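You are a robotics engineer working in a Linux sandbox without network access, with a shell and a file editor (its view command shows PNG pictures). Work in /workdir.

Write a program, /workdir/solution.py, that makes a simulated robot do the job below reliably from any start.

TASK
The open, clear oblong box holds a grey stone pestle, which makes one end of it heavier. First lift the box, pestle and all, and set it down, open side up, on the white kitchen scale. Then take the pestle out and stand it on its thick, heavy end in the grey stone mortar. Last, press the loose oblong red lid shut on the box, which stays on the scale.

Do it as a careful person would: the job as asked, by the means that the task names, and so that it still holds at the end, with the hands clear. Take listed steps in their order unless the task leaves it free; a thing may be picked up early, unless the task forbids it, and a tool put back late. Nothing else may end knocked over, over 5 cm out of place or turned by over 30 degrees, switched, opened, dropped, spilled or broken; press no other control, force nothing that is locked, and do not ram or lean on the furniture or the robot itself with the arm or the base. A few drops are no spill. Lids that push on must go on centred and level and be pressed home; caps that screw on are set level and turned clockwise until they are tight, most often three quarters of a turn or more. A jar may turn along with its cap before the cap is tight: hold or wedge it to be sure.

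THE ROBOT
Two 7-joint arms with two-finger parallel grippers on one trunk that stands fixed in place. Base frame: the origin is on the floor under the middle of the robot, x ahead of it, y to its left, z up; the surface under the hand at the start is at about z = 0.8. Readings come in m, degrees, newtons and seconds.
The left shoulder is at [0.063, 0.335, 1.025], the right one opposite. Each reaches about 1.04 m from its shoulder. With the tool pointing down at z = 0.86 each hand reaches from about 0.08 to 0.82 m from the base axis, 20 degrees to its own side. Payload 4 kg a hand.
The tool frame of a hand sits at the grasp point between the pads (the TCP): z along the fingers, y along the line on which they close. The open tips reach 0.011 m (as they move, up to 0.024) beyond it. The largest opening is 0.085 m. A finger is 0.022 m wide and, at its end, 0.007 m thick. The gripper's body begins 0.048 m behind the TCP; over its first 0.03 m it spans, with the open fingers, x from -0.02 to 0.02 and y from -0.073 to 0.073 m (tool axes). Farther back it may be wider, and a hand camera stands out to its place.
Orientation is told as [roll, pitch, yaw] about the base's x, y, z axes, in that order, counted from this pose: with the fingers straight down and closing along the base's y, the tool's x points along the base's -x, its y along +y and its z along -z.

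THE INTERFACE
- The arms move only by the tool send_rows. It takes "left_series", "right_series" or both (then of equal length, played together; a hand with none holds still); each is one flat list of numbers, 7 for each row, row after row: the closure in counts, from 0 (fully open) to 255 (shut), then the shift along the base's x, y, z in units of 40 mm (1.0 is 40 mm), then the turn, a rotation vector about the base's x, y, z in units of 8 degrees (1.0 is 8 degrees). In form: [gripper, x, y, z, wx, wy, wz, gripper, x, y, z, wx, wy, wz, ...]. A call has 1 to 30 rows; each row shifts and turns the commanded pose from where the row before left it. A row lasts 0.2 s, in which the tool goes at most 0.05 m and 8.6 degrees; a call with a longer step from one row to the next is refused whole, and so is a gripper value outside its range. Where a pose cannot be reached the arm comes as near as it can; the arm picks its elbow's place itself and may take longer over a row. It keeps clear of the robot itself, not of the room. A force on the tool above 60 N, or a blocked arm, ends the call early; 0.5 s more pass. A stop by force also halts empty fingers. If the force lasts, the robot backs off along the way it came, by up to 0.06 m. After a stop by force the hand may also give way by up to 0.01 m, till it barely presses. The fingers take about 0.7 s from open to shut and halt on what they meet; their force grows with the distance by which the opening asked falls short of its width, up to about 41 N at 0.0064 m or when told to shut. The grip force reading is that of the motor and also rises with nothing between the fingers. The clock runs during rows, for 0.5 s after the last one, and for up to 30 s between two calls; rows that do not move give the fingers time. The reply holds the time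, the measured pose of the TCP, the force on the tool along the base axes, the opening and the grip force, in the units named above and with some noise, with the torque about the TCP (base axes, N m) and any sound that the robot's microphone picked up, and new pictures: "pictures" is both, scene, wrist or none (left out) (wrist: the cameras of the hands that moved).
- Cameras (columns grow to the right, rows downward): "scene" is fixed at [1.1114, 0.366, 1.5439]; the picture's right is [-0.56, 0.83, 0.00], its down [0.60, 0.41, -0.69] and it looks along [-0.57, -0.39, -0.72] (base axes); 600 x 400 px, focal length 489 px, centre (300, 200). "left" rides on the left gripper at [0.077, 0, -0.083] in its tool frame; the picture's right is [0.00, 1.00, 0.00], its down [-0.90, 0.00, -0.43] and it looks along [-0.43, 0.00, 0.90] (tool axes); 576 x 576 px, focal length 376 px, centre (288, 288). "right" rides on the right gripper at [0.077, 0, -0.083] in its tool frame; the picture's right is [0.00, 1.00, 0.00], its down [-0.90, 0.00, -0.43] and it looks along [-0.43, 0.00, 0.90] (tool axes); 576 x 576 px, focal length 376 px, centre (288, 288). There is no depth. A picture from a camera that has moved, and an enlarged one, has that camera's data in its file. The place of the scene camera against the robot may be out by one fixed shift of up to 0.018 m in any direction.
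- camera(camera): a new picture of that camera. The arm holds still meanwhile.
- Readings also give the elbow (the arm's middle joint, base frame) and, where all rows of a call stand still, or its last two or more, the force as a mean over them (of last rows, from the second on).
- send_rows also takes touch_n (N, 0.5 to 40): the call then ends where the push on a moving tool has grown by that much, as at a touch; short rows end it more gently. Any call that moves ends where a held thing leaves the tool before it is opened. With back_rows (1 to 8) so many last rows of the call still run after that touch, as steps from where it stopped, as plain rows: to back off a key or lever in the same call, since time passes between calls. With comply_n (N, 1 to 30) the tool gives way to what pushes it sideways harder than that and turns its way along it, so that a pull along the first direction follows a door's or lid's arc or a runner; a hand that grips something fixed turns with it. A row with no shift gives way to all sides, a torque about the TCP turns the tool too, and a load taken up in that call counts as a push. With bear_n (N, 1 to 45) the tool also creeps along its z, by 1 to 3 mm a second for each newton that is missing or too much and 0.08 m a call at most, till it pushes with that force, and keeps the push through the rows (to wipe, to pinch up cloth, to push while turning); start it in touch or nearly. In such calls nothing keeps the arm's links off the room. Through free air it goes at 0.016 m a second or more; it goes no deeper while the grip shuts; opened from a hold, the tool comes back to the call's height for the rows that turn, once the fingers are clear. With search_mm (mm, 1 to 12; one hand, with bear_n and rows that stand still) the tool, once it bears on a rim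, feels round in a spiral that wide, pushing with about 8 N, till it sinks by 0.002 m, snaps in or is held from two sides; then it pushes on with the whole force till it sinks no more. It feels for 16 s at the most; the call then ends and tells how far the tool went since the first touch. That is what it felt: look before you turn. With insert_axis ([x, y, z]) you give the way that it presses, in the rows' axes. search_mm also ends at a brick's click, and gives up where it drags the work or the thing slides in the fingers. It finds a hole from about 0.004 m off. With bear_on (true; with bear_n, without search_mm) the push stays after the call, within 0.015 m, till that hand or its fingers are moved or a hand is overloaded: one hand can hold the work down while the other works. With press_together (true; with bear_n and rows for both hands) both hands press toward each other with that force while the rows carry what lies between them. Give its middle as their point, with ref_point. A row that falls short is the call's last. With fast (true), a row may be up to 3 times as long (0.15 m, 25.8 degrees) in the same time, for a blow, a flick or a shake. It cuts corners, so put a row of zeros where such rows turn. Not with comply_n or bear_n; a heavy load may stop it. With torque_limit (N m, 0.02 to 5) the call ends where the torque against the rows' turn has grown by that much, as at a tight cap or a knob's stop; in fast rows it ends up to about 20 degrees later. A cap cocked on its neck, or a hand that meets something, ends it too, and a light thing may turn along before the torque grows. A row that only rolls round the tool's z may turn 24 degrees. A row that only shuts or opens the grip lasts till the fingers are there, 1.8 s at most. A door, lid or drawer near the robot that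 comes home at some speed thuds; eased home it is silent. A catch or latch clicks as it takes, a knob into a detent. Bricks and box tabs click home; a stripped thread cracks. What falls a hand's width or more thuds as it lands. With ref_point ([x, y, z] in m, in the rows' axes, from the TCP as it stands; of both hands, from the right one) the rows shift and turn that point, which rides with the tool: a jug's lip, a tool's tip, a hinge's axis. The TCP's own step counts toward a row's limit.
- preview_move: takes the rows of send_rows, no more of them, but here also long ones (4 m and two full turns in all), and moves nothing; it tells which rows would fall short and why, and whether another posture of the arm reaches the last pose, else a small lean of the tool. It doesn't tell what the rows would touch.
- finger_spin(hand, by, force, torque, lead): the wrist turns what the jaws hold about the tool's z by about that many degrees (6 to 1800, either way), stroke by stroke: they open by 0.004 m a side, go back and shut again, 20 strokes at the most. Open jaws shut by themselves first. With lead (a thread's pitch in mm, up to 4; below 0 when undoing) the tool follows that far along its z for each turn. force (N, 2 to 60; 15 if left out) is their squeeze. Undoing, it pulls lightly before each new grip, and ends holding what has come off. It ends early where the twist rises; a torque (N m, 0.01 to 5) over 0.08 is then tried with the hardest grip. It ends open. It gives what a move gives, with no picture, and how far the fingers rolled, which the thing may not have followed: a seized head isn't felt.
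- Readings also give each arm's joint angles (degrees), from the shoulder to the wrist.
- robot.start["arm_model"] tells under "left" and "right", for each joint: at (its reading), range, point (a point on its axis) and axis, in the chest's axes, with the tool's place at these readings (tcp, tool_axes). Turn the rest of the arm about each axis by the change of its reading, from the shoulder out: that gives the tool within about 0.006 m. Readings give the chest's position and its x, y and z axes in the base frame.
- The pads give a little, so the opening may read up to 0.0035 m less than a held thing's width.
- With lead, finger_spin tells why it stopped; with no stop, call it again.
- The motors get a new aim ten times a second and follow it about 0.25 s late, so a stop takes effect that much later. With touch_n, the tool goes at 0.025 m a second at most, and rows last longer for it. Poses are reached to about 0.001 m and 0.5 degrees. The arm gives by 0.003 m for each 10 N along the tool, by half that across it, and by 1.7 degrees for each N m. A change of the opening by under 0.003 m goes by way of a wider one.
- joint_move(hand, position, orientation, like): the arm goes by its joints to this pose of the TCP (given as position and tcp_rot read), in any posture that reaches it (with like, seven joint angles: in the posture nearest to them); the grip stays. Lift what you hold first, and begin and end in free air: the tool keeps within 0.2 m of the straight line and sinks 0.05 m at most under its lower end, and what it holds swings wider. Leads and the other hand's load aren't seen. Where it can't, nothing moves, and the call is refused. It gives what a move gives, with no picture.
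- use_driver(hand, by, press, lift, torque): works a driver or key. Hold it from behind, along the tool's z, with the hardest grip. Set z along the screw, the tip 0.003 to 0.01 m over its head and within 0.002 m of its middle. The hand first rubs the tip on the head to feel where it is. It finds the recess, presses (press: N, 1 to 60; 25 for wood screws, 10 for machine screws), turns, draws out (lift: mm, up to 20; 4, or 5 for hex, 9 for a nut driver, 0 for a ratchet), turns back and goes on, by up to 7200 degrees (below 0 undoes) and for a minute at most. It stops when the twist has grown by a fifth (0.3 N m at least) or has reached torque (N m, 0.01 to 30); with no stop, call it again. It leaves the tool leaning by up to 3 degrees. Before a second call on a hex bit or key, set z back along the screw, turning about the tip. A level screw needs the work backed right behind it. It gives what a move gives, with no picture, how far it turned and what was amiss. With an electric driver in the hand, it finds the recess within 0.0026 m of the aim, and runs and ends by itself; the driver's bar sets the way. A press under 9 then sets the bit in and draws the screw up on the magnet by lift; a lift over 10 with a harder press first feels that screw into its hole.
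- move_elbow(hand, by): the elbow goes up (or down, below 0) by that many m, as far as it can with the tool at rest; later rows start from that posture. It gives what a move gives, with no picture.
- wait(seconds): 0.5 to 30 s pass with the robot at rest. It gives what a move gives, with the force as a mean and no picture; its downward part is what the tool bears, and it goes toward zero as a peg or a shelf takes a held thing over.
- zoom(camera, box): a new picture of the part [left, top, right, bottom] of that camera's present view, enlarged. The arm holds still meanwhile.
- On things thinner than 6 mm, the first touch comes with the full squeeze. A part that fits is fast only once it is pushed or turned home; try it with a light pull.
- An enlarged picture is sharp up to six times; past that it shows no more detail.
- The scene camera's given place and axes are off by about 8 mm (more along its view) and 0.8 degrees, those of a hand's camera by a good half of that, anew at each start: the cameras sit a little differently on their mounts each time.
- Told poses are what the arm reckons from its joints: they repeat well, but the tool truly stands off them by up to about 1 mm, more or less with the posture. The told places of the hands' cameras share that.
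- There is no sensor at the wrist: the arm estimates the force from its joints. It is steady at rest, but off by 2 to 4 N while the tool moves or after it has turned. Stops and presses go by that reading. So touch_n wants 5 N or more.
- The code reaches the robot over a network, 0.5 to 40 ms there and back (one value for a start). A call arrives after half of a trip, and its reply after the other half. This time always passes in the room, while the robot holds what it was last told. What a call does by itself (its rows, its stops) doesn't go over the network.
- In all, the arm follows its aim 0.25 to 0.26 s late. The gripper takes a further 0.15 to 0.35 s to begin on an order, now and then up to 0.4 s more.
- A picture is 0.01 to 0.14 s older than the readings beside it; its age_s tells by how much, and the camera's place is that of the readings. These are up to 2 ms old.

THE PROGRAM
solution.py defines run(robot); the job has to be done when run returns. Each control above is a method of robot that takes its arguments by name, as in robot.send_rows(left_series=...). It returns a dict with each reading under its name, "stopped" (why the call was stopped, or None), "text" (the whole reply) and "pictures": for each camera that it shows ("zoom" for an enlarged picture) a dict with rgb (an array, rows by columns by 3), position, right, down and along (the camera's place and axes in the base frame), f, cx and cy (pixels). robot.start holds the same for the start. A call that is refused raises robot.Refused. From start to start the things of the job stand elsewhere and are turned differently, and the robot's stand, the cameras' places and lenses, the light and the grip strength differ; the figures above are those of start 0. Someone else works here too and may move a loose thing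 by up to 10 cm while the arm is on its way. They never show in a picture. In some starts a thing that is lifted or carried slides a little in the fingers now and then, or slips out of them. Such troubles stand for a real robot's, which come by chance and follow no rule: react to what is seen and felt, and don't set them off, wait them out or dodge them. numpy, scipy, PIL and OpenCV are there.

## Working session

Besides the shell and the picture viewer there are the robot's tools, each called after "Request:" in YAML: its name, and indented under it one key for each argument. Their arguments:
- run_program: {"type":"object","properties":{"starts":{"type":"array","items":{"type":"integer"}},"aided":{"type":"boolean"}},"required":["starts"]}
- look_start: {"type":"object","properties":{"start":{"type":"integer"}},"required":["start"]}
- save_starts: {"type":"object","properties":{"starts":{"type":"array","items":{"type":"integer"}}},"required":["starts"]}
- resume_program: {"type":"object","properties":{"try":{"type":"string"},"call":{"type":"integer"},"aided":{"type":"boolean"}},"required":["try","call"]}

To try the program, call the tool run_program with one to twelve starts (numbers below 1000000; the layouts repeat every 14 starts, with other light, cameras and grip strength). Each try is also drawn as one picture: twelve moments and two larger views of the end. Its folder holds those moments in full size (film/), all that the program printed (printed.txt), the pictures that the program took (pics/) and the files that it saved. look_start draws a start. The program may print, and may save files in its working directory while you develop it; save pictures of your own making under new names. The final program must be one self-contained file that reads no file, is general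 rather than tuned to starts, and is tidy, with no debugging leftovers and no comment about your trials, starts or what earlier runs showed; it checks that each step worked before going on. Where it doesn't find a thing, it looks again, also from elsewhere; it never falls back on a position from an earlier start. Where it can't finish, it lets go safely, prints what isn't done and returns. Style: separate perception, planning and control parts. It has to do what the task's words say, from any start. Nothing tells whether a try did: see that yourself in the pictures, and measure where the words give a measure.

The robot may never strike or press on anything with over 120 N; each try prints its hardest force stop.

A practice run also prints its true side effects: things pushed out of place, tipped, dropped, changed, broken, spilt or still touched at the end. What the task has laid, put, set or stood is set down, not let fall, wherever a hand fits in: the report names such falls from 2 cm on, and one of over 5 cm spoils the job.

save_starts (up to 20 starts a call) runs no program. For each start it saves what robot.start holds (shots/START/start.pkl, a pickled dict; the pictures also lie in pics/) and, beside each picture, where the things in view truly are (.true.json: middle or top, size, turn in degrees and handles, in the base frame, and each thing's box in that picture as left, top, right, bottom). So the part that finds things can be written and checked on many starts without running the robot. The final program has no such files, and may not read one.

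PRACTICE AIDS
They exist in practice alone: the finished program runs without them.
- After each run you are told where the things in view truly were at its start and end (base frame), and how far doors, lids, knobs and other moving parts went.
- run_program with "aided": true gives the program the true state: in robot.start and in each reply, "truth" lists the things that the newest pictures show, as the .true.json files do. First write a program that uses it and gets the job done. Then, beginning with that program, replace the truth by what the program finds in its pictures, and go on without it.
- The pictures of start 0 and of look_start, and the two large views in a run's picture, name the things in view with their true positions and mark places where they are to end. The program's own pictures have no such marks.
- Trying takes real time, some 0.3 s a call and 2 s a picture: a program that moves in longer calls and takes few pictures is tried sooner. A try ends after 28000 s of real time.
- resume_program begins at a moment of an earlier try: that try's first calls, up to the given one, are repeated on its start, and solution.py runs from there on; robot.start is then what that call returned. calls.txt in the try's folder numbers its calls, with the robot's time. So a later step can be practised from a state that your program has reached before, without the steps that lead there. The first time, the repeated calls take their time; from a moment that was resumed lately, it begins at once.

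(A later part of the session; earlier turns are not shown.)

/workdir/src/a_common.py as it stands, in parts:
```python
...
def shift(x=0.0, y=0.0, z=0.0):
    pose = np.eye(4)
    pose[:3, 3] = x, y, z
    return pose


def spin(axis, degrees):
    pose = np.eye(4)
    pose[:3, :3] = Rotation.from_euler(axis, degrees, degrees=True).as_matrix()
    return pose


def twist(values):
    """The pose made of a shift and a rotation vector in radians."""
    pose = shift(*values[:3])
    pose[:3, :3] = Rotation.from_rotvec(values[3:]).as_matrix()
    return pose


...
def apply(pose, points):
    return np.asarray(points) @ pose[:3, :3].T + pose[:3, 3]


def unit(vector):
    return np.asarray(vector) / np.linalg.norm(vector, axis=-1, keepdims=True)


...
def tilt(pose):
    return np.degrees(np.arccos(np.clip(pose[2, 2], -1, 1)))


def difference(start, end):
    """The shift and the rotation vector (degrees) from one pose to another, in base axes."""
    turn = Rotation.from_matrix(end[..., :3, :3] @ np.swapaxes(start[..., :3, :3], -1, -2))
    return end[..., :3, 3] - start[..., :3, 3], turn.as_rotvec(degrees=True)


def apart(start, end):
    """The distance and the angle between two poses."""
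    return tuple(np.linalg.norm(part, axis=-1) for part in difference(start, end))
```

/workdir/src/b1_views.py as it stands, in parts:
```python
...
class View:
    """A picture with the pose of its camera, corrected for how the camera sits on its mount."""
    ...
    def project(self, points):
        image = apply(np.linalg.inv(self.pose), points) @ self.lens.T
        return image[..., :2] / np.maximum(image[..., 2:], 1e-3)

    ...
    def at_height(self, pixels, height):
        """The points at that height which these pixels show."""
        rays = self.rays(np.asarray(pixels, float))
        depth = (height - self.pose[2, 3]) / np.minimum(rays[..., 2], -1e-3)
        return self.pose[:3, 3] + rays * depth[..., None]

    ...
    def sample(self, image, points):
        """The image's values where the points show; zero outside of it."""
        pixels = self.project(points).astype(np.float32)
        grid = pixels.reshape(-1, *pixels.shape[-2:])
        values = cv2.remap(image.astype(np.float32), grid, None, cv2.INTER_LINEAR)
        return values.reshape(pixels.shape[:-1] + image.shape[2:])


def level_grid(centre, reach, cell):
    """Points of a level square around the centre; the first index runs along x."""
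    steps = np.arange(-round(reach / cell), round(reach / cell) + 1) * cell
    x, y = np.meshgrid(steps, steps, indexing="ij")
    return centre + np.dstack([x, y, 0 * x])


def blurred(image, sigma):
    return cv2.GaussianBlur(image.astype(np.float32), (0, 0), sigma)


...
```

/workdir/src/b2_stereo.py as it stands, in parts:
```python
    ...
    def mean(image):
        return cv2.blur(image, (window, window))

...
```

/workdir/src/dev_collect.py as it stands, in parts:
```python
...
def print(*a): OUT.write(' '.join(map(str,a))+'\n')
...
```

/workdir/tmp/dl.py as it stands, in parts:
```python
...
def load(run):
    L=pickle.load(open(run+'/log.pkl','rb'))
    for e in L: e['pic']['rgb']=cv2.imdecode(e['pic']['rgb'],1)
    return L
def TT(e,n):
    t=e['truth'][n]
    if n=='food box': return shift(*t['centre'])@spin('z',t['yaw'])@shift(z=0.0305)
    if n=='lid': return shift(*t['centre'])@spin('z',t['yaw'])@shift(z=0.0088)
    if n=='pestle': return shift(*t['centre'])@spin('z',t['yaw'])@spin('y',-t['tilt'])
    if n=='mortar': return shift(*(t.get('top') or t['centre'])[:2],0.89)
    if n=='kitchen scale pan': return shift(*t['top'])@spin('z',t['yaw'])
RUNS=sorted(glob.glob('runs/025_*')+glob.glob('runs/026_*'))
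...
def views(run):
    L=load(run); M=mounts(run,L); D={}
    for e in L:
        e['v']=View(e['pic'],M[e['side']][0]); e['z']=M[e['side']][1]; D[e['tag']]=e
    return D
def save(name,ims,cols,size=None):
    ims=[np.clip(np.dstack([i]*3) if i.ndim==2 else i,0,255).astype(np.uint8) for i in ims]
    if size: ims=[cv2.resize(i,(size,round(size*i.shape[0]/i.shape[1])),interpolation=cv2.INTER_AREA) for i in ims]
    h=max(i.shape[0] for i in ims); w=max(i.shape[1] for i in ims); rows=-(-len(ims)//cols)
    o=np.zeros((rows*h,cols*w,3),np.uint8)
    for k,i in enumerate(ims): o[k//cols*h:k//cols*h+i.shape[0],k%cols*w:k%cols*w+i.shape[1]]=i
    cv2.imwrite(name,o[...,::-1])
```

View /workdir/tmp/a.png

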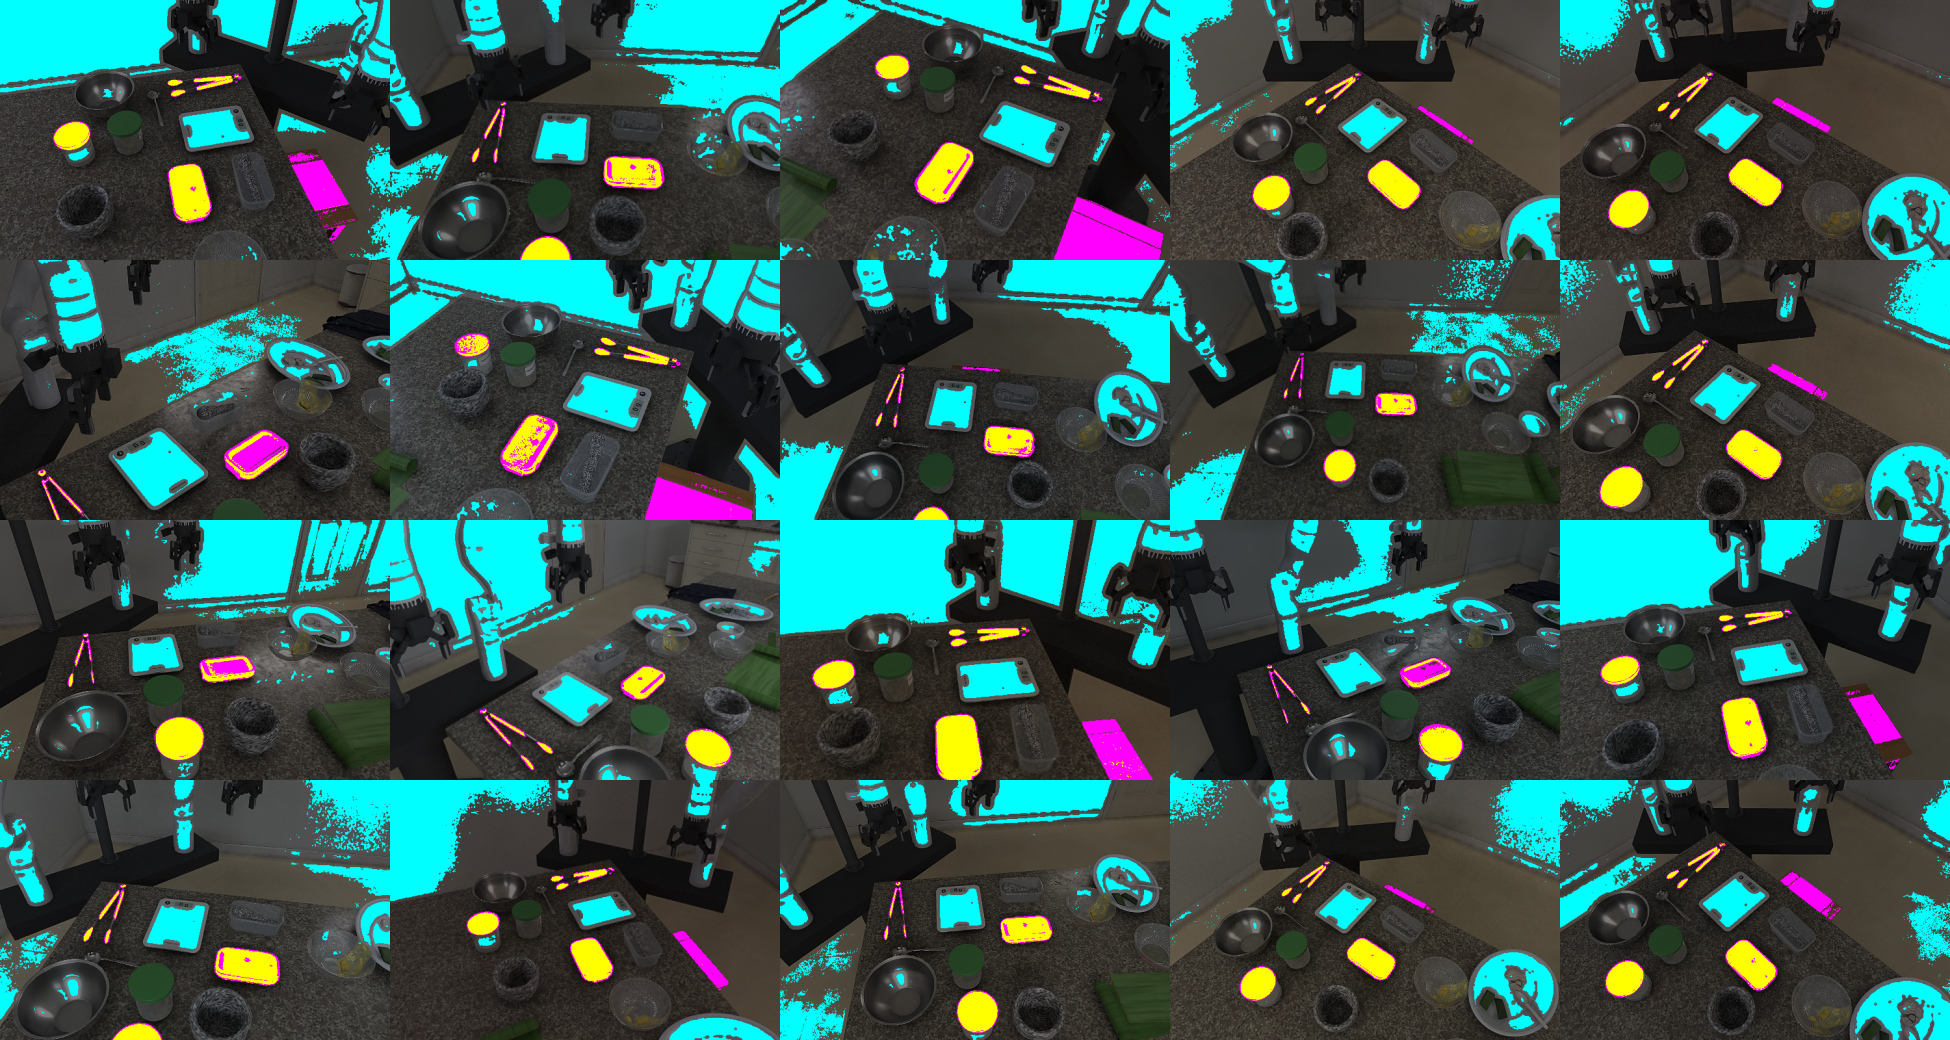

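```bash
cd /workdir && cat > src/b3_outlines.py <<'E'


def oblong(length, width, corner, height=0.0):
    """Points round a level rectangle with rounded corners."""
    angles = np.radians(np.add.outer([0, 90, 180, 270], np.linspace(0, 90, 8))).ravel()
    signs = np.repeat([[1, 1], [-1, 1], [-1, -1], [1, -1]], 8, axis=0)
    flat = signs * (np.array([length, width]) / 2 - corner)
    return np.c_[flat + corner * np.c_[np.cos(angles), np.sin(angles)], np.full(32, height)]


def outlines(view, field, level):
    """The outline of each patch where the field exceeds the level, as far as it can be seen."""
    zoom = 3
    mask = cv2.resize(field.astype(np.float32), None, fx=zoom, fy=zoom) > level
    mask = cv2.morphologyEx(mask.astype(np.uint8), cv2.MORPH_OPEN, np.ones((7, 7)))
    visible = ndimage.binary_erosion(view.clear, iterations=2)
    for contour in cv2.findContours(mask, cv2.RETR_EXTERNAL, cv2.CHAIN_APPROX_NONE)[0]:
        contour = contour[::len(contour) // 300 + 1, 0]
        contour = contour[visible[contour[:, 1] // zoom, contour[:, 0] // zoom]]
        if len(contour) > 100:
            yield (contour + 0.5) / zoom - 0.5


def fit_outline(view, outline, solid, pose, freedom):
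    """Moves a convex solid till its silhouette lies on the outline.

    Gives its pose, and the share of the silhouette that the outline bears out.
    """
    def moved(values):
        return pose @ twist(np.bincount(freedom, values, 6))

    def gaps(values):
        hull = cv2.convexHull(np.float32(pixels := view.project(apply(moved(values), solid))),
                              returnPoints=False)[:, 0]
        edges = np.roll(pixels[hull], -1, axis=0) - pixels[hull]
        normals = edges[:, ::-1] * [1, -1] / (np.linalg.norm(edges, axis=1, keepdims=True) + 1e-9)
        return (outline @ normals.T - (pixels[hull] * normals).sum(1)).max(1), edges

    values = np.zeros(len(freedom))
    for softness in (4, 0.5):
        values = least_squares(lambda v: gaps(v)[0], values, loss="cauchy", f_scale=softness,
                               x_scale="jac", max_nfev=25).x
    misses, edges = gaps(values)
    steps = np.linalg.norm(np.diff(outline, axis=0), axis=1)
    covered = np.median(steps) * (abs(misses) < 1.8).sum() / np.linalg.norm(edges, axis=1).sum()
    return moved(values), min(covered, np.mean(misses < 1.8) ** 2)
E
cat > tmp/v5.py <<'E'
exec(open('tmp/dl.py').read())
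data=[]
for run in RUNS:
    D=views(run)
    for t in ('lid_pre','lid_set','lid_check','lid_check2','end','survey_near','survey_far','mortar','cal0','cal3','box_empty'):
        if t not in D: continue
        e=D[t]; v=e['v']; Lp=TT(e,'lid')
        if e['truth']['lid'].get('tilt',0)>2: continue
        ex=v.rgb[...,0]-v.rgb[...,1:].mean(2); red=(v.rgb[...,0]-v.rgb[...,1:].max(-1))/(v.rgb[...,0]+20)
        c=v.project(Lp[:3,3])
        if not (20<c[0]<556 and 20<c[1]<320): continue
        full=np.median(ex[int(c[1])-8:int(c[1])+8,int(c[0])-8:int(c[0])+8])
        for o in outlines(v,ex,0.42*full):
            if np.linalg.norm(o.mean(0)-c)<30: data.append((run,t,v,o,Lp,full))
print(len(data))
def model(p):
    a,b,r,zs,ins,zf,ta,tw,tz=p
    return np.vstack([oblong(a,b,r,zs),oblong(a,b,r,zf),oblong(a-2*ins,b-2*ins,r-ins,0),[[sx*ta/2,sy*tw/2,tz] for sx in(1,-1) for sy in (1,-1)]])
def gaps(v,o,pts):
    pixels=v.project(pts); hull=cv2.convexHull(np.float32(pixels),returnPoints=False)[:,0]
    edges = np.roll(pixels[hull], -1, axis=0) - pixels[hull]
    normals = edges[:, ::-1] * [1, -1] / (np.linalg.norm(edges, axis=1, keepdims=True) + 1e-9)
    return (o @ normals.T - (pixels[hull] * normals).sum(1)).max(1)
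p=np.array([0.17,0.098,0.025,-0.004,0.003,-0.017,0.17,0.056,-0.027])
for it in range(4):
    poses=[fit_outline(v,o,model(p),Lp,[0,1,5]) for run,t,v,o,Lp,f in data]
    r=least_squares(lambda p:np.concatenate([gaps(d[2],d[3],apply(P[0],model(p))) for d,P in zip(data,poses)]),p,loss='cauchy',f_scale=0.4,x_scale=1e-3); p=r.x; print(p*1e3,np.median(abs(r.fun)))
for d,P in zip(data,poses):
    if d[1] in('lid_pre','lid_set','lid_check','end'):
        dd,tt=difference(d[4],P[0]); F,q=fit_outline(d[2],d[3],model(p),P[0],[0,1,2,3,4,5])
        print(d[0][5:],d[1],(dd*1e3).round(1),tt[2].round(1),round(P[1],2),'6dof',(difference(d[4],F)[0]*1e3).round(1),round(tilt(F),1),round(q,2),d[5])
E
python3 tmp/v5.py
```

```text
35
[170.26    97.6594  29.6967  -3.4054  43.8376 -18.6209 170.8504  45.7938 -17.8612] 0.24461228365385068
[170.0968  97.5039  29.5235  -3.2634  54.8205 -19.1964 171.0427  48.8129  -8.2208] 0.21106067160411612
[170.0665  97.475   29.4977  -3.2654  37.7713 -19.3814 171.1246  48.86    -8.2456] 0.2099539954693057
[170.0117  97.4632  29.4505  -3.2698  88.4054 -19.4979 171.1743  48.5609  -7.4637] 0.21002423641442647
025_start7 lid_check [-0.2  0.9  0. ] -0.1 0.97 6dof [-0.2  1.  -0.9] 0.5 0.97 90.0
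026_start101 lid_check [1.3 0.9 0. ] 0.5 0.98 6dof [1.3 1.1 0.5] 0.5 0.98 89.5
026_start101 end [0.9 1.6 0. ] 0.7 0.96 6dof [0.9 1.5 0.7] 0.1 0.96 88.0
026_start106 lid_check [-0.6 -2.3  0. ] -0.5 0.97 6dof [-0.7 -2.3 -0.5] 0.5 0.98 102.0
026_start109 lid_pre [-1.5  1.5  0. ] 0.0 0.96 6dof [-1.4  1.6  0.4] 0.5 0.96 95.5
026_start111 lid_pre [-0.3  0.2  0. ] -0.3 0.96 6dof [0.  0.4 1.2] 0.9 0.96 93.0
026_start111 lid_set [-1.3  0.   0. ] -0.1 0.96 6dof [-1.6  0.1 -0.8] 0.4 0.96 87.0
026_start111 lid_check [-0.8 -0.2  0. ] -0.1 0.98 6dof [-1.  -0.2  0.1] 1.1 0.98 90.0
026_start99 lid_check [ 1.  -0.1  0. ] -0.2 1.0 6dof [ 1.  -0.3 -0.2] 0.4 1.0 86.5
026_start99 end [ 0.3 -0.   0. ] -0.2 0.94 6dof [0.1 0.  0.2] 0.8 0.94 85.0
```

```bash
cd /workdir && cat > src/b3_outlines.py <<'E'


def oblong(length, width, corner, height=0.0):
    """Points round a level rectangle with rounded corners, counterclockwise."""
    angles = np.radians(np.add.outer([0, 90, 180, 270], np.linspace(0, 90, 8))).ravel()
    signs = np.repeat([[1, 1], [-1, 1], [-1, -1], [1, -1]], 8, axis=0)
    flat = signs * (np.array([length, width]) / 2 - corner)
    return np.c_[flat + corner * np.c_[np.cos(angles), np.sin(angles)], np.full(32, height)]


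# Each thing's frame lies in the middle of its top, with x along its length.
LID = np.vstack([oblong(0.164, 0.0915, 0.0265), oblong(0.17, 0.0975, 0.0295, -0.0033),
                 oblong(0.17, 0.0975, 0.0295, -0.018)])
LID_HEIGHT = 0.027
SCALE = np.vstack([oblong(0.22, 0.17, 0.016), oblong(0.22, 0.17, 0.016, -0.005)])
SCALE_HEIGHT = 0.018
RIM = oblong(0.162, 0.09, 0.025)
BOX_HEIGHT = 0.0607
LEVEL, FREE = [0, 1, 5], [0, 1, 2, 3, 4, 5]


def outlines(view, field, level):
    """The outline of each patch where the field exceeds the level, as far as it can be seen."""
    zoom = 3
    mask = cv2.resize(field.astype(np.float32), None, fx=zoom, fy=zoom) > level
    mask = cv2.morphologyEx(mask.astype(np.uint8), cv2.MORPH_OPEN, np.ones((7, 7)))
    visible = ndimage.binary_erosion(view.clear, iterations=2)
    for contour in cv2.findContours(mask, cv2.RETR_EXTERNAL, cv2.CHAIN_APPROX_NONE)[0]:
        contour = contour[::len(contour) // 300 + 1, 0]
        contour = contour[visible[contour[:, 1] // zoom, contour[:, 0] // zoom]]
        if len(contour) > 100:
            yield (contour + 0.5) / zoom - 0.5


def fit_outline(view, outline, solid, pose, freedom):
    """Moves a convex solid till its silhouette lies on the outline.

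    Gives its pose, and the share of the silhouette that the outline bears out.
    """
    def moved(values):
        return pose @ twist(np.bincount(freedom, values, 6))

    def gaps(values):
        pixels = view.project(apply(moved(values), solid))
        hull = pixels[cv2.convexHull(np.float32(pixels), returnPoints=False)[:, 0]]
        edges = np.roll(hull, -1, axis=0) - hull
        lengths = np.linalg.norm(edges, axis=1) + 1e-9
        normals = edges[:, ::-1] * [1, -1] / lengths[:, None]
        return (outline @ normals.T - (hull * normals).sum(1)).max(1), lengths.sum()

    values = np.zeros(len(freedom))
    for softness in (4, 0.5):
        values = least_squares(lambda v: gaps(v)[0], values, loss="cauchy", f_scale=softness,
                               x_scale="jac", max_nfev=25).x
    misses, perimeter = gaps(values)
    step = np.median(np.linalg.norm(np.diff(outline, axis=0), axis=1))
    return moved(values), min(step * (abs(misses) < 2).sum() / perimeter, np.mean(misses < 2) ** 2)


def find_solid(view, field, levels, solid, height, freedom):
    """The pose of the solid from the patch of the field that fits it best, or None."""
    size = np.ptp(solid[:, :2], axis=0)
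    best, quality = None, 0.7
    for level in levels:
        for outline in outlines(view, field, level):
            centre, sides, angle = cv2.minAreaRect(np.float32(view.at_height(outline, height)[:, :2]))
            ratio = np.sort(sides)[::-1] / size
            if ratio.min() > 0.65 and ratio.max() < 1.7:
                pose = shift(*centre, height) @ spin("z", angle + 90 * (sides[0] < sides[1]))
                pose, share = fit_outline(view, outline, solid, pose, freedom)
                if share > quality and abs(pose[2, 3] - height) < 0.08:
                    best, quality = pose, share
        if quality > 0.9:
            break
    return best


def find_lid(view, height, freedom=LEVEL):
    """The lid's pose; its top is expected at that height."""
    excess = view.rgb[..., 0] - view.rgb[..., 1:].mean(2)
    red = view.rgb[..., 1:].max(2) < 0.55 * view.rgb[..., 0]
    if red.sum() < 200:
        return None
    levels = np.percentile(excess[red], 70) * np.array([0.45, 0.33, 0.6])
    return find_solid(view, excess, levels, LID, height, freedom)


def find_scale(view, counter, freedom=LEVEL):
    """The scale's pose, with x pointing away from its display."""
    white = view.rgb.min(2)
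    levels = np.percentile(white[view.clear], 98) * np.array([0.7, 0.8, 0.6, 0.5])
    pose = find_solid(view, white, levels, SCALE, counter + SCALE_HEIGHT, freedom)
    if pose is None:
        return None
    strip = level_grid([0.085, 0, 0], 0.065, 0.001)[53:78]
    ends = [view.sample(white, apply(pose @ spin("z", turn), strip)) for turn in (0, 180)]
    marks = [np.mean(end < 0.85 * np.percentile(end, 90)) for end in ends]
    return pose @ spin("z", 180 * (marks[0] > marks[1]))
E
cat > tmp/v6.py <<'E'
exec(open('tmp/dl.py').read())
import json
for s in range(20):
    st=pickle.load(open(f'shots/{s}/start.pkl','rb')); v=View(st['pictures']['scene'],fingers=False)
    T=json.load(open(glob.glob(f'shots/{s}/pics/*scene.true.json')[0])); T=T if isinstance(T,list) else T.get('things',T)
    e=dict(truth={t['name']:t for t in T}); t0=time.time()
    out=[]
    for n,P in (('lid',find_lid(v,0.827,[0,1,2,5])),('kitchen scale pan',find_scale(v,0.8,[0,1,2,5]))):
        if P is None: out.append('NONE'); continue
        if n!='lid': P=P@shift(0.018)
        if n in e['truth']: d,t=difference(TT(e,n),P); out+=[(d*1e3).round(),t[2].round()]
        else: out.append(P[:3,3])
    print(s,*out,round(time.time()-t0,2))
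for run in RUNS:
    D=views(run)
    for t in ('survey_near','scale'):
        e=D[t]; P=find_scale(e['v'],e['z']); 
        if P is None: print(run,t,'NONE'); continue
        d,a=difference(TT(e,'kitchen scale pan'),P@shift(0.018)); F=find_scale(e['v'],e['z'],[0,1,2,5]); print(run,t,(d*1e3).round(1),a[2].round(1),F[2,3].round(4))
E
python3 tmp/v6.py
```

```text
0 [-32. -11. -19.] -179.0 [-37. -18. -23.] 91.0 0.17
1 [-21.  11. -14.] 179.0 [-25.  14. -18.] 90.0 0.12
2 [0.7602 0.0915 0.8294] [ -1. -11. -12.] 90.0 0.32
3 [0.7988 0.1402 0.8134] [ -5.  13. -32.] 90.0 0.22
4 [0.8349 0.0234 0.8097] [ -3.  -1. -34.] 90.0 0.16
5 [0.7574 0.0765 0.8176] [ -2.  -9. -21.] 90.0 0.11
6 [0.798  0.051  0.8091] [  2. -12. -27.] 90.0 0.23
7 [0.8305 0.0874 0.8222] [ -3.  -2. -16.] 90.0 0.14
8 [0.7614 0.1239 0.7937] [-31. -12. -29.] 91.0 0.15
9 [0.7919 0.0361 0.807 ] [ -6. -21. -25.] 90.0 0.21
10 [-39.  25. -22.] 180.0 [-38.  15. -15.] 91.0 0.19
11 [16. -3.  6.] -179.0 [  1.  12. -13.] 90.0 0.72
12 [ 14.  15. -29.] -180.0 [  9.   9. -38.] 90.0 0.83
13 [-31.  24. -28.] -180.0 [-24.  12. -18.] 90.0 0.43
14 [0.7827 0.082  0.8173] [ 18. -16. -21.] 90.0 0.24
15 [0.8099 0.0527 0.8181] [ 11.   2. -18.] 89.0 0.15
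16 [-14.  23.   6.] 179.0 [-42.  16. -17.] 89.0 0.17
17 [0.7885 0.14   0.7995] [ -6.  11. -29.] 90.0 0.25
18 [-18.  -2. -12.] -179.0 [-24.  -4. -16.] 90.0 0.16
19 [-15.   5.  -2.] -180.0 [-19.   6.  -3.] 90.0 0.14
runs/025_start0 survey_near [-1.6  1.1  0.7] 90.0 0.8146
runs/025_start0 scale [-1.5  0.8  0.7] 89.9 0.8156
runs/025_start7 survey_near [-0.5  0.2 -0.3] 90.1 0.8148
runs/025_start7 scale [-0.6  0.4 -0.3] 90.1 0.8149
runs/026_start100 survey_near [-0.2 -0.5  0. ] 90.1 0.8155
runs/026_start100 scale [-0.4 -0.6  0. ] 90.1 0.8152
runs/026_start101 survey_near [1.2 1.8 0.3] 90.0 0.8157
runs/026_start101 scale [0.5 1.3 0.3] 90.0 0.8158
runs/026_start102 survey_near [1.7 1.1 0.9] 90.0 0.8155
runs/026_start102 scale [0.6 1.  0.9] 90.0 0.8149
runs/026_start103 survey_near [ 0.1 -0.4 -0.2] 89.9 0.8138
runs/026_start103 scale [ 0.1 -0.9 -0.2] 89.9 0.8147
runs/026_start104 survey_near [ 0.5 -0.8  0.3] 90.0 0.8136
runs/026_start104 scale [-0.4 -0.5  0.3] 89.9 0.8153
runs/026_start106 survey_near [-1.4 -1.4 -0. ] 90.1 0.8142
runs/026_start106 scale [-1.3 -1.8 -0. ] 89.9 0.8152
runs/026_start109 survey_near [-1.4  0.8  0.2] 90.1 0.8136
runs/026_start109 scale [-1.2  0.6  0.2] 90.1 0.8146
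runs/026_start111 survey_near [ 0.1 -1.7 -0.3] 89.6 0.8151
runs/026_start111 scale [-0.8 -1.7 -0.3] 89.8 0.8155
runs/026_start99 survey_near [1.9 0.3 0.4] 90.0 0.814
runs/026_start99 scale [0.9 0.7 0.4] 90.0 0.8152
```

```bash
cd /workdir && sed -i 's/SCALE = np.vstack(\[oblong(0.22, 0.17, 0.016), oblong(0.22, 0.17, 0.016, -0.005)\])/SCALE = np.vstack([oblong(0.218, 0.168, 0.016), oblong(0.218, 0.168, 0.016, -0.005)])/' src/b3_outlines.py && cat > src/b4_rim.py <<'E'


def rim_stretches(count=28, samples=20):
    """Points along the box's rim in stretches of equal length, and their outward normals."""
    corners = np.vstack([RIM, RIM[:1]])
    way = np.r_[0, np.cumsum(np.linalg.norm(np.diff(corners, axis=0), axis=1))]
    even = np.arange(count * samples) / (count * samples) * way[-1]
    points = np.transpose([np.interp(even, way, axis) for axis in corners.T])
    normals = unit(np.cross(np.roll(points, -2, axis=0) - np.roll(points, 2, axis=0), [0, 0, 1]))
    return points.reshape(count, samples, 3), normals.reshape(count, samples, 3)


def rough_rims(views, centre, reach):
    """Likely poses of the box's rim near the centre and at its height."""
    cell = 0.001
    grid = level_grid(centre, reach + 0.1, cell)
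    slopes = 0
    for view in views:
        top = blurred(view.sample(view.grey, grid), 1.0)
        slope = np.gradient(top, axis=0) + 1j * np.gradient(top, axis=1)
        slope /= blurred(abs(slope), 3) + 0.5
        slopes = slopes + slope ** 2 * (view.sample(view.clear, grid) > 0.99) / (1 + abs(slope) ** 2)
    points, normals = (part.reshape(-1, 3) for part in rim_stretches())
    found = []
    for yaw in range(0, 180, 2):
        cells = np.round(apply(spin("z", yaw), points) / cell).astype(int) + 100
        kernel = np.zeros((201, 201), complex)
        kernel[cells[:, 0], cells[:, 1]] = (apply(spin("z", yaw), normals) @ [1, 1j, 0]) ** 2
        score = cv2.matchTemplate(*(np.float32(np.dstack([part.real, part.imag]))
                                    for part in (slopes, kernel)), cv2.TM_CCORR)
        i, j = np.unravel_index(score.argmax(), score.shape)
        found.append((score[i, j], shift(*grid[i + 100, j + 100]) @ spin("z", yaw)))
    return sorted(found, key=lambda pair: -pair[0])


def fit_rim(views, pose):
    """Moves a level pose of the rim onto the edges nearby; also gives the share of it seen."""
    points, normals = rim_stretches()
    offsets = np.arange(-30, 31) * 0.0002
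    levers = np.dstack([normals[..., :2], np.cross(points, normals)[..., 2] / 0.07]).mean(1)
    for step in (0.0005, 0.0001):
        probes = apply(pose, points[:, :, None] + offsets[:, None] * normals[:, :, None])
        edges = []
        for view in views:
            seen = view.sample(view.clear, probes).min((1, 2)) > 0.99
            slope = ndimage.gaussian_filter1d(view.sample(view.grey, probes), 2, axis=2, order=1)
            evidence = abs(np.median(slope, axis=1)) / (np.median(abs(slope), axis=(1, 2))[:, None] + 0.05)
            edges.append(np.tanh(evidence / 3) * np.where(seen, 1, np.nan)[:, None])
        edges = np.nansum(edges, axis=0) / np.maximum(1, np.isfinite(edges).sum(0))
        moves = (np.indices((15, 15, 15)).reshape(3, -1).T - 7) * step
        support = np.array([np.interp(moves @ lever, offsets, edge) for lever, edge in zip(levers, edges)])
        best = support.sum(0).argmax()
        pose = pose @ twist([*moves[best, :2], 0, 0, 0, moves[best, 2] / 0.07])
    return pose, support[:, best].mean()
E
cat > tmp/v7.py <<'E'
exec(open('tmp/dl.py').read())
for run in RUNS:
    D=views(run)
    for ts in (('survey_near','survey_near2'),('pestle','pestle2'),('box_pre',),('box_last',),('box_set',),('pestle_on','pestle_on2'),('box_empty',)):
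        if ts[0] not in D: continue
        e=D[ts[0]]; B=TT(e,'food box'); vs=[D[t]['v'] for t in ts]
        h=e['z']+BOX_HEIGHT+(0.018 if B[2,3]>0.87 else 0); t0=time.time()
        F=rough_rims(vs,np.r_[B[:2,3]+[0.013,-0.02],h],0.04); t1=time.time()
        P,q=fit_rim(vs,F[0][1]); d,a=difference(B,P); d0,a0=difference(B,F[0][1])
        riv=max(s for s,p in F if apart(p,F[0][1])[0]>0.008 or 10<apart(p,F[0][1])[1]<170)
        print(run[5:],ts[0],'rough',round(F[0][0]/len(vs)),round(riv/len(vs)),(d0[:2]*1e3).round(),'fit',(d[:2]@B[:2,:2]*1e3).round(1),((a[2]+90)%180-90).round(1),round(q,2),round(t1-t0,2),round(time.time()-t1,2))
E
python3 tmp/v7.py
```

```text
025_start0 survey_near rough 241 100 [-3.  0.] fit [ 1.8 -1.9] -0.4 0.74 0.6 0.07
025_start0 pestle rough 235 108 [-1.  1.] fit [ 0.4 -1.6] -0.2 0.71 0.58 0.06
025_start0 box_pre rough 236 105 [-1.  0.] fit [ 0.9 -0.7] -0.1 0.7 0.6 0.04
025_start0 box_last rough 145 118 [0. 0.] fit [ 0.5 -0.5] 0.6 0.23 0.6 0.04
025_start0 box_set rough 172 115 [  3. -11.] fit [ -4.5 -10. ] 2.0 0.45 0.6 0.04
025_start0 pestle_on rough 196 112 [0. 0.] fit [0.2 1.1] -0.2 0.74 0.62 0.07
025_start7 survey_near rough 234 98 [-1.  0.] fit [ 0.8 -0.9] -0.4 0.72 0.59 0.06
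025_start7 pestle rough 230 109 [0. 1.] fit [-0.7 -0.8] -0.2 0.69 0.62 0.06
025_start7 box_pre rough 225 113 [-1.  1.] fit [ 0.1 -1.1] -0.0 0.66 0.61 0.04
025_start7 box_last rough 138 106 [-1.  1.] fit [-2.4 -0.9] -0.2 0.18 0.68 0.04
025_start7 box_set rough 145 112 [0. 1.] fit [-0.5 -1.2] -0.8 0.54 0.71 0.04
025_start7 pestle_on rough 189 95 [1. 0.] fit [-0.7 -0.1] 0.2 0.68 0.73 0.05
025_start7 box_empty rough 157 148 [14.  6.] fit [-9.7 12.4] 59.5 0.46 0.69 0.04
026_start100 survey_near rough 243 106 [-2.  0.] fit [ 1.1 -1. ] -0.2 0.72 0.67 0.06
026_start100 pestle rough 266 106 [-1.  0.] fit [ 0.5 -0.8] -0.2 0.82 0.66 0.08
026_start100 box_pre rough 231 115 [-1.  1.] fit [-0.  -1.4] -0.0 0.68 0.64 0.04
026_start100 box_last rough 175 121 [-2.  1.] fit [-0.1 -1.5] 0.2 0.43 0.66 0.03
026_start101 survey_near rough 240 103 [0. 1.] fit [-1.3 -0.8] -0.4 0.7 0.63 0.06
026_start101 pestle rough 258 112 [1. 2.] fit [-1.6 -0.9] -0.3 0.76 0.62 0.07
026_start101 box_pre rough 253 108 [0. 2.] fit [-1.6 -1.4] -0.2 0.69 0.67 0.04
026_start101 box_last rough 156 110 [-1.  2.] fit [-1.  -1.9] -1.0 0.24 0.65 0.04
026_start101 box_set rough 180 169 [-1.  0.] fit [-0.2  0.2] 0.0 0.58 0.64 0.04
026_start101 pestle_on rough 208 114 [0. 3.] fit [2.6 2. ] -0.2 0.86 0.67 0.07
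026_start101 box_empty rough 158 152 [ 25. -26.] fit [ -0.3 -36.3] -0.7 0.5 0.67 0.04
026_start102 survey_near rough 236 110 [0. 0.] fit [-0.4 -0.1] -0.4 0.68 0.67 0.07
026_start102 pestle rough 231 102 [1. 0.] fit [-0.7  0.7] -0.2 0.66 0.66 0.06
026_start102 box_pre rough 227 114 [1. 0.] fit [-0.9  0.9] -0.3 0.65 0.63 0.04
026_start102 box_last rough 141 94 [ 1. -1.] fit [-0.6  0.9] -1.8 0.33 0.68 0.04
026_start102 box_set rough 145 124 [ 3. -5.] fit [4.9 1.6] 0.3 0.49 0.77 0.04
026_start102 pestle_on rough 174 135 [2. 1.] fit [-0.2  1. ] 0.3 0.79 0.79 0.08
026_start103 survey_near rough 254 97 [-1. -2.] fit [1.9 0.8] -0.3 0.76 0.78 0.07
026_start103 pestle rough 249 100 [ 0. -1.] fit [1.2 0.8] -0.3 0.76 0.76 0.07
026_start103 box_pre rough 218 119 [ 0. -1.] fit [1.4 0.7] -0.6 0.6 0.77 0.05
026_start103 box_last rough 156 96 [-1.  0.] fit [ 1.3 -0. ] -0.1 0.41 0.75 0.04
026_start104 survey_near rough 242 106 [-2. -2.] fit [2.3 0.2] -0.6 0.71 0.79 0.07
026_start104 pestle rough 234 100 [-1. -1.] fit [1.2 0.4] -0.4 0.69 0.79 0.08
026_start104 box_pre rough 206 110 [-1. -1.] fit [ 1.1 -0.1] -0.5 0.57 0.77 0.05
026_start104 box_last rough 146 96 [-1. -1.] fit [ 1.6 -0.4] 0.2 0.35 0.78 0.04
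026_start106 survey_near rough 259 101 [-2. -3.] fit [3.5 1. ] -0.6 0.77 0.79 0.08
026_start106 pestle rough 274 108 [-1. -3.] fit [2.6 1.3] -0.4 0.78 0.8 0.08
026_start106 box_pre rough 228 114 [-1. -3.] fit [2.2 1.1] -0.2 0.68 0.79 0.05
026_start106 box_last rough 178 114 [-1. -2.] fit [1.6 0.9] -1.0 0.43 0.8 0.05
026_start106 box_set rough 209 125 [-1. -2.] fit [-1.9  0.1] -0.7 0.66 0.77 0.04
026_start106 pestle_on rough 212 119 [ 1. -2.] fit [-1.5 -1.4] -0.6 0.74 0.8 0.09
026_start106 box_empty rough 161 137 [ 23. -29.] fit [ -4.1 -36.8] 0.3 0.5 0.78 0.04
026_start109 survey_near rough 265 106 [-1.  1.] fit [-0.4 -1.1] -0.4 0.74 0.8 0.08
026_start109 pestle rough 255 108 [-1.  1.] fit [-1.9 -1. ] -0.2 0.68 0.79 0.08
026_start109 box_pre rough 217 106 [-2.  0.] fit [-0.4 -2. ] -0.4 0.67 0.8 0.05
026_start109 box_last rough 145 118 [-1.  3.] fit [ 0.1 -1.7] -1.2 0.28 0.81 0.05
026_start109 box_set rough 163 134 [ 0. -1.] fit [ 1.7 -0.7] -0.1 0.6 0.75 0.05
026_start109 pestle_on rough 172 110 [0. 1.] fit [ 0.3 -0.6] 0.0 0.67 0.77 0.07
026_start109 box_empty rough 194 131 [-2. -2.] fit [-0.  -0.8] 0.3 0.79 0.76 0.05
026_start111 survey_near rough 264 104 [ 2. -2.] fit [1.7 1.9] -0.8 0.7 0.81 0.07
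026_start111 pestle rough 262 104 [1. 0.] fit [0.5 1.3] -0.6 0.76 0.8 0.07
026_start111 box_pre rough 220 110 [ 1. -1.] fit [0.6 1. ] -0.6 0.65 0.81 0.04
026_start111 box_last rough 162 108 [ 1. -2.] fit [1.9 0.8] -0.7 0.28 0.77 0.03
026_start111 box_set rough 185 156 [1. 2.] fit [ 1.6 -0.7] 0.2 0.64 0.67 0.04
026_start111 pestle_on rough 191 109 [2. 1.] fit [ 1.  -1.4] -0.2 0.72 0.63 0.06
026_start111 box_empty rough 205 128 [-2. -3.] fit [-2.7 -0.1] 0.1 0.66 0.68 0.04
026_start99 survey_near rough 239 109 [-1.  0.] fit [ 0.6 -0.5] -0.3 0.7 0.71 0.08
026_start99 pestle rough 226 92 [0. 0.] fit [-0.2 -0.3] -0.2 0.69 0.69 0.07
026_start99 box_pre rough 206 116 [1. 0.] fit [-0.3 -0.1] -0.3 0.6 0.65 0.04
026_start99 box_last rough 148 104 [0. 1.] fit [ 0.  -0.5] 0.8 0.29 0.65 0.04
026_start99 box_set rough 149 128 [ 17. -24.] fit [19.6 22. ] -30.4 0.42 0.69 0.04
026_start99 pestle_on rough 165 97 [ 1. -1.] fit [-0.1  0.4] 0.2 0.66 0.71 0.07
026_start99 box_empty rough 155 151 [17.  5.] fit [-8.5 16.2] 59.2 0.52 0.6 0.03
```

```bash
cd /workdir && cat > tmp/v8.py <<'E'
exec(open('tmp/dl.py').read())
ims=[]
points,normals=rim_stretches(28,30); offsets=np.arange(-50,26)*0.0002
for run in RUNS[1::2]+RUNS[8:9]:
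    D=views(run)
    for ts in (('pestle','pestle2'),('pestle_on','pestle_on2'),('box_empty',)):
        if ts[0] not in D: continue
        e=D[ts[0]]; B=TT(e,'food box'); vs=[D[t]['v'] for t in ts]
        B[2,3]=e['z']+BOX_HEIGHT+(0.018 if B[2,3]>0.87 else 0); P,q=fit_rim(vs,B)
        pr=apply(P,points[:,:,None]+offsets[:,None]*normals[:,:,None]); g=vs[0].sample(vs[0].grey,pr).reshape(-1,len(offsets))
        g=ndimage.uniform_filter1d(g,7,axis=0); g=(g-g[:,50:51])*5+128; g=cv2.resize(g.T[::-1],None,fx=2,fy=1.2); g[30,::8]=255; g[-3:]=0; ims.append(g)
save('tmp/a.png',ims,1)
E
python3 tmp/v8.py
```

```text
(no output)
```

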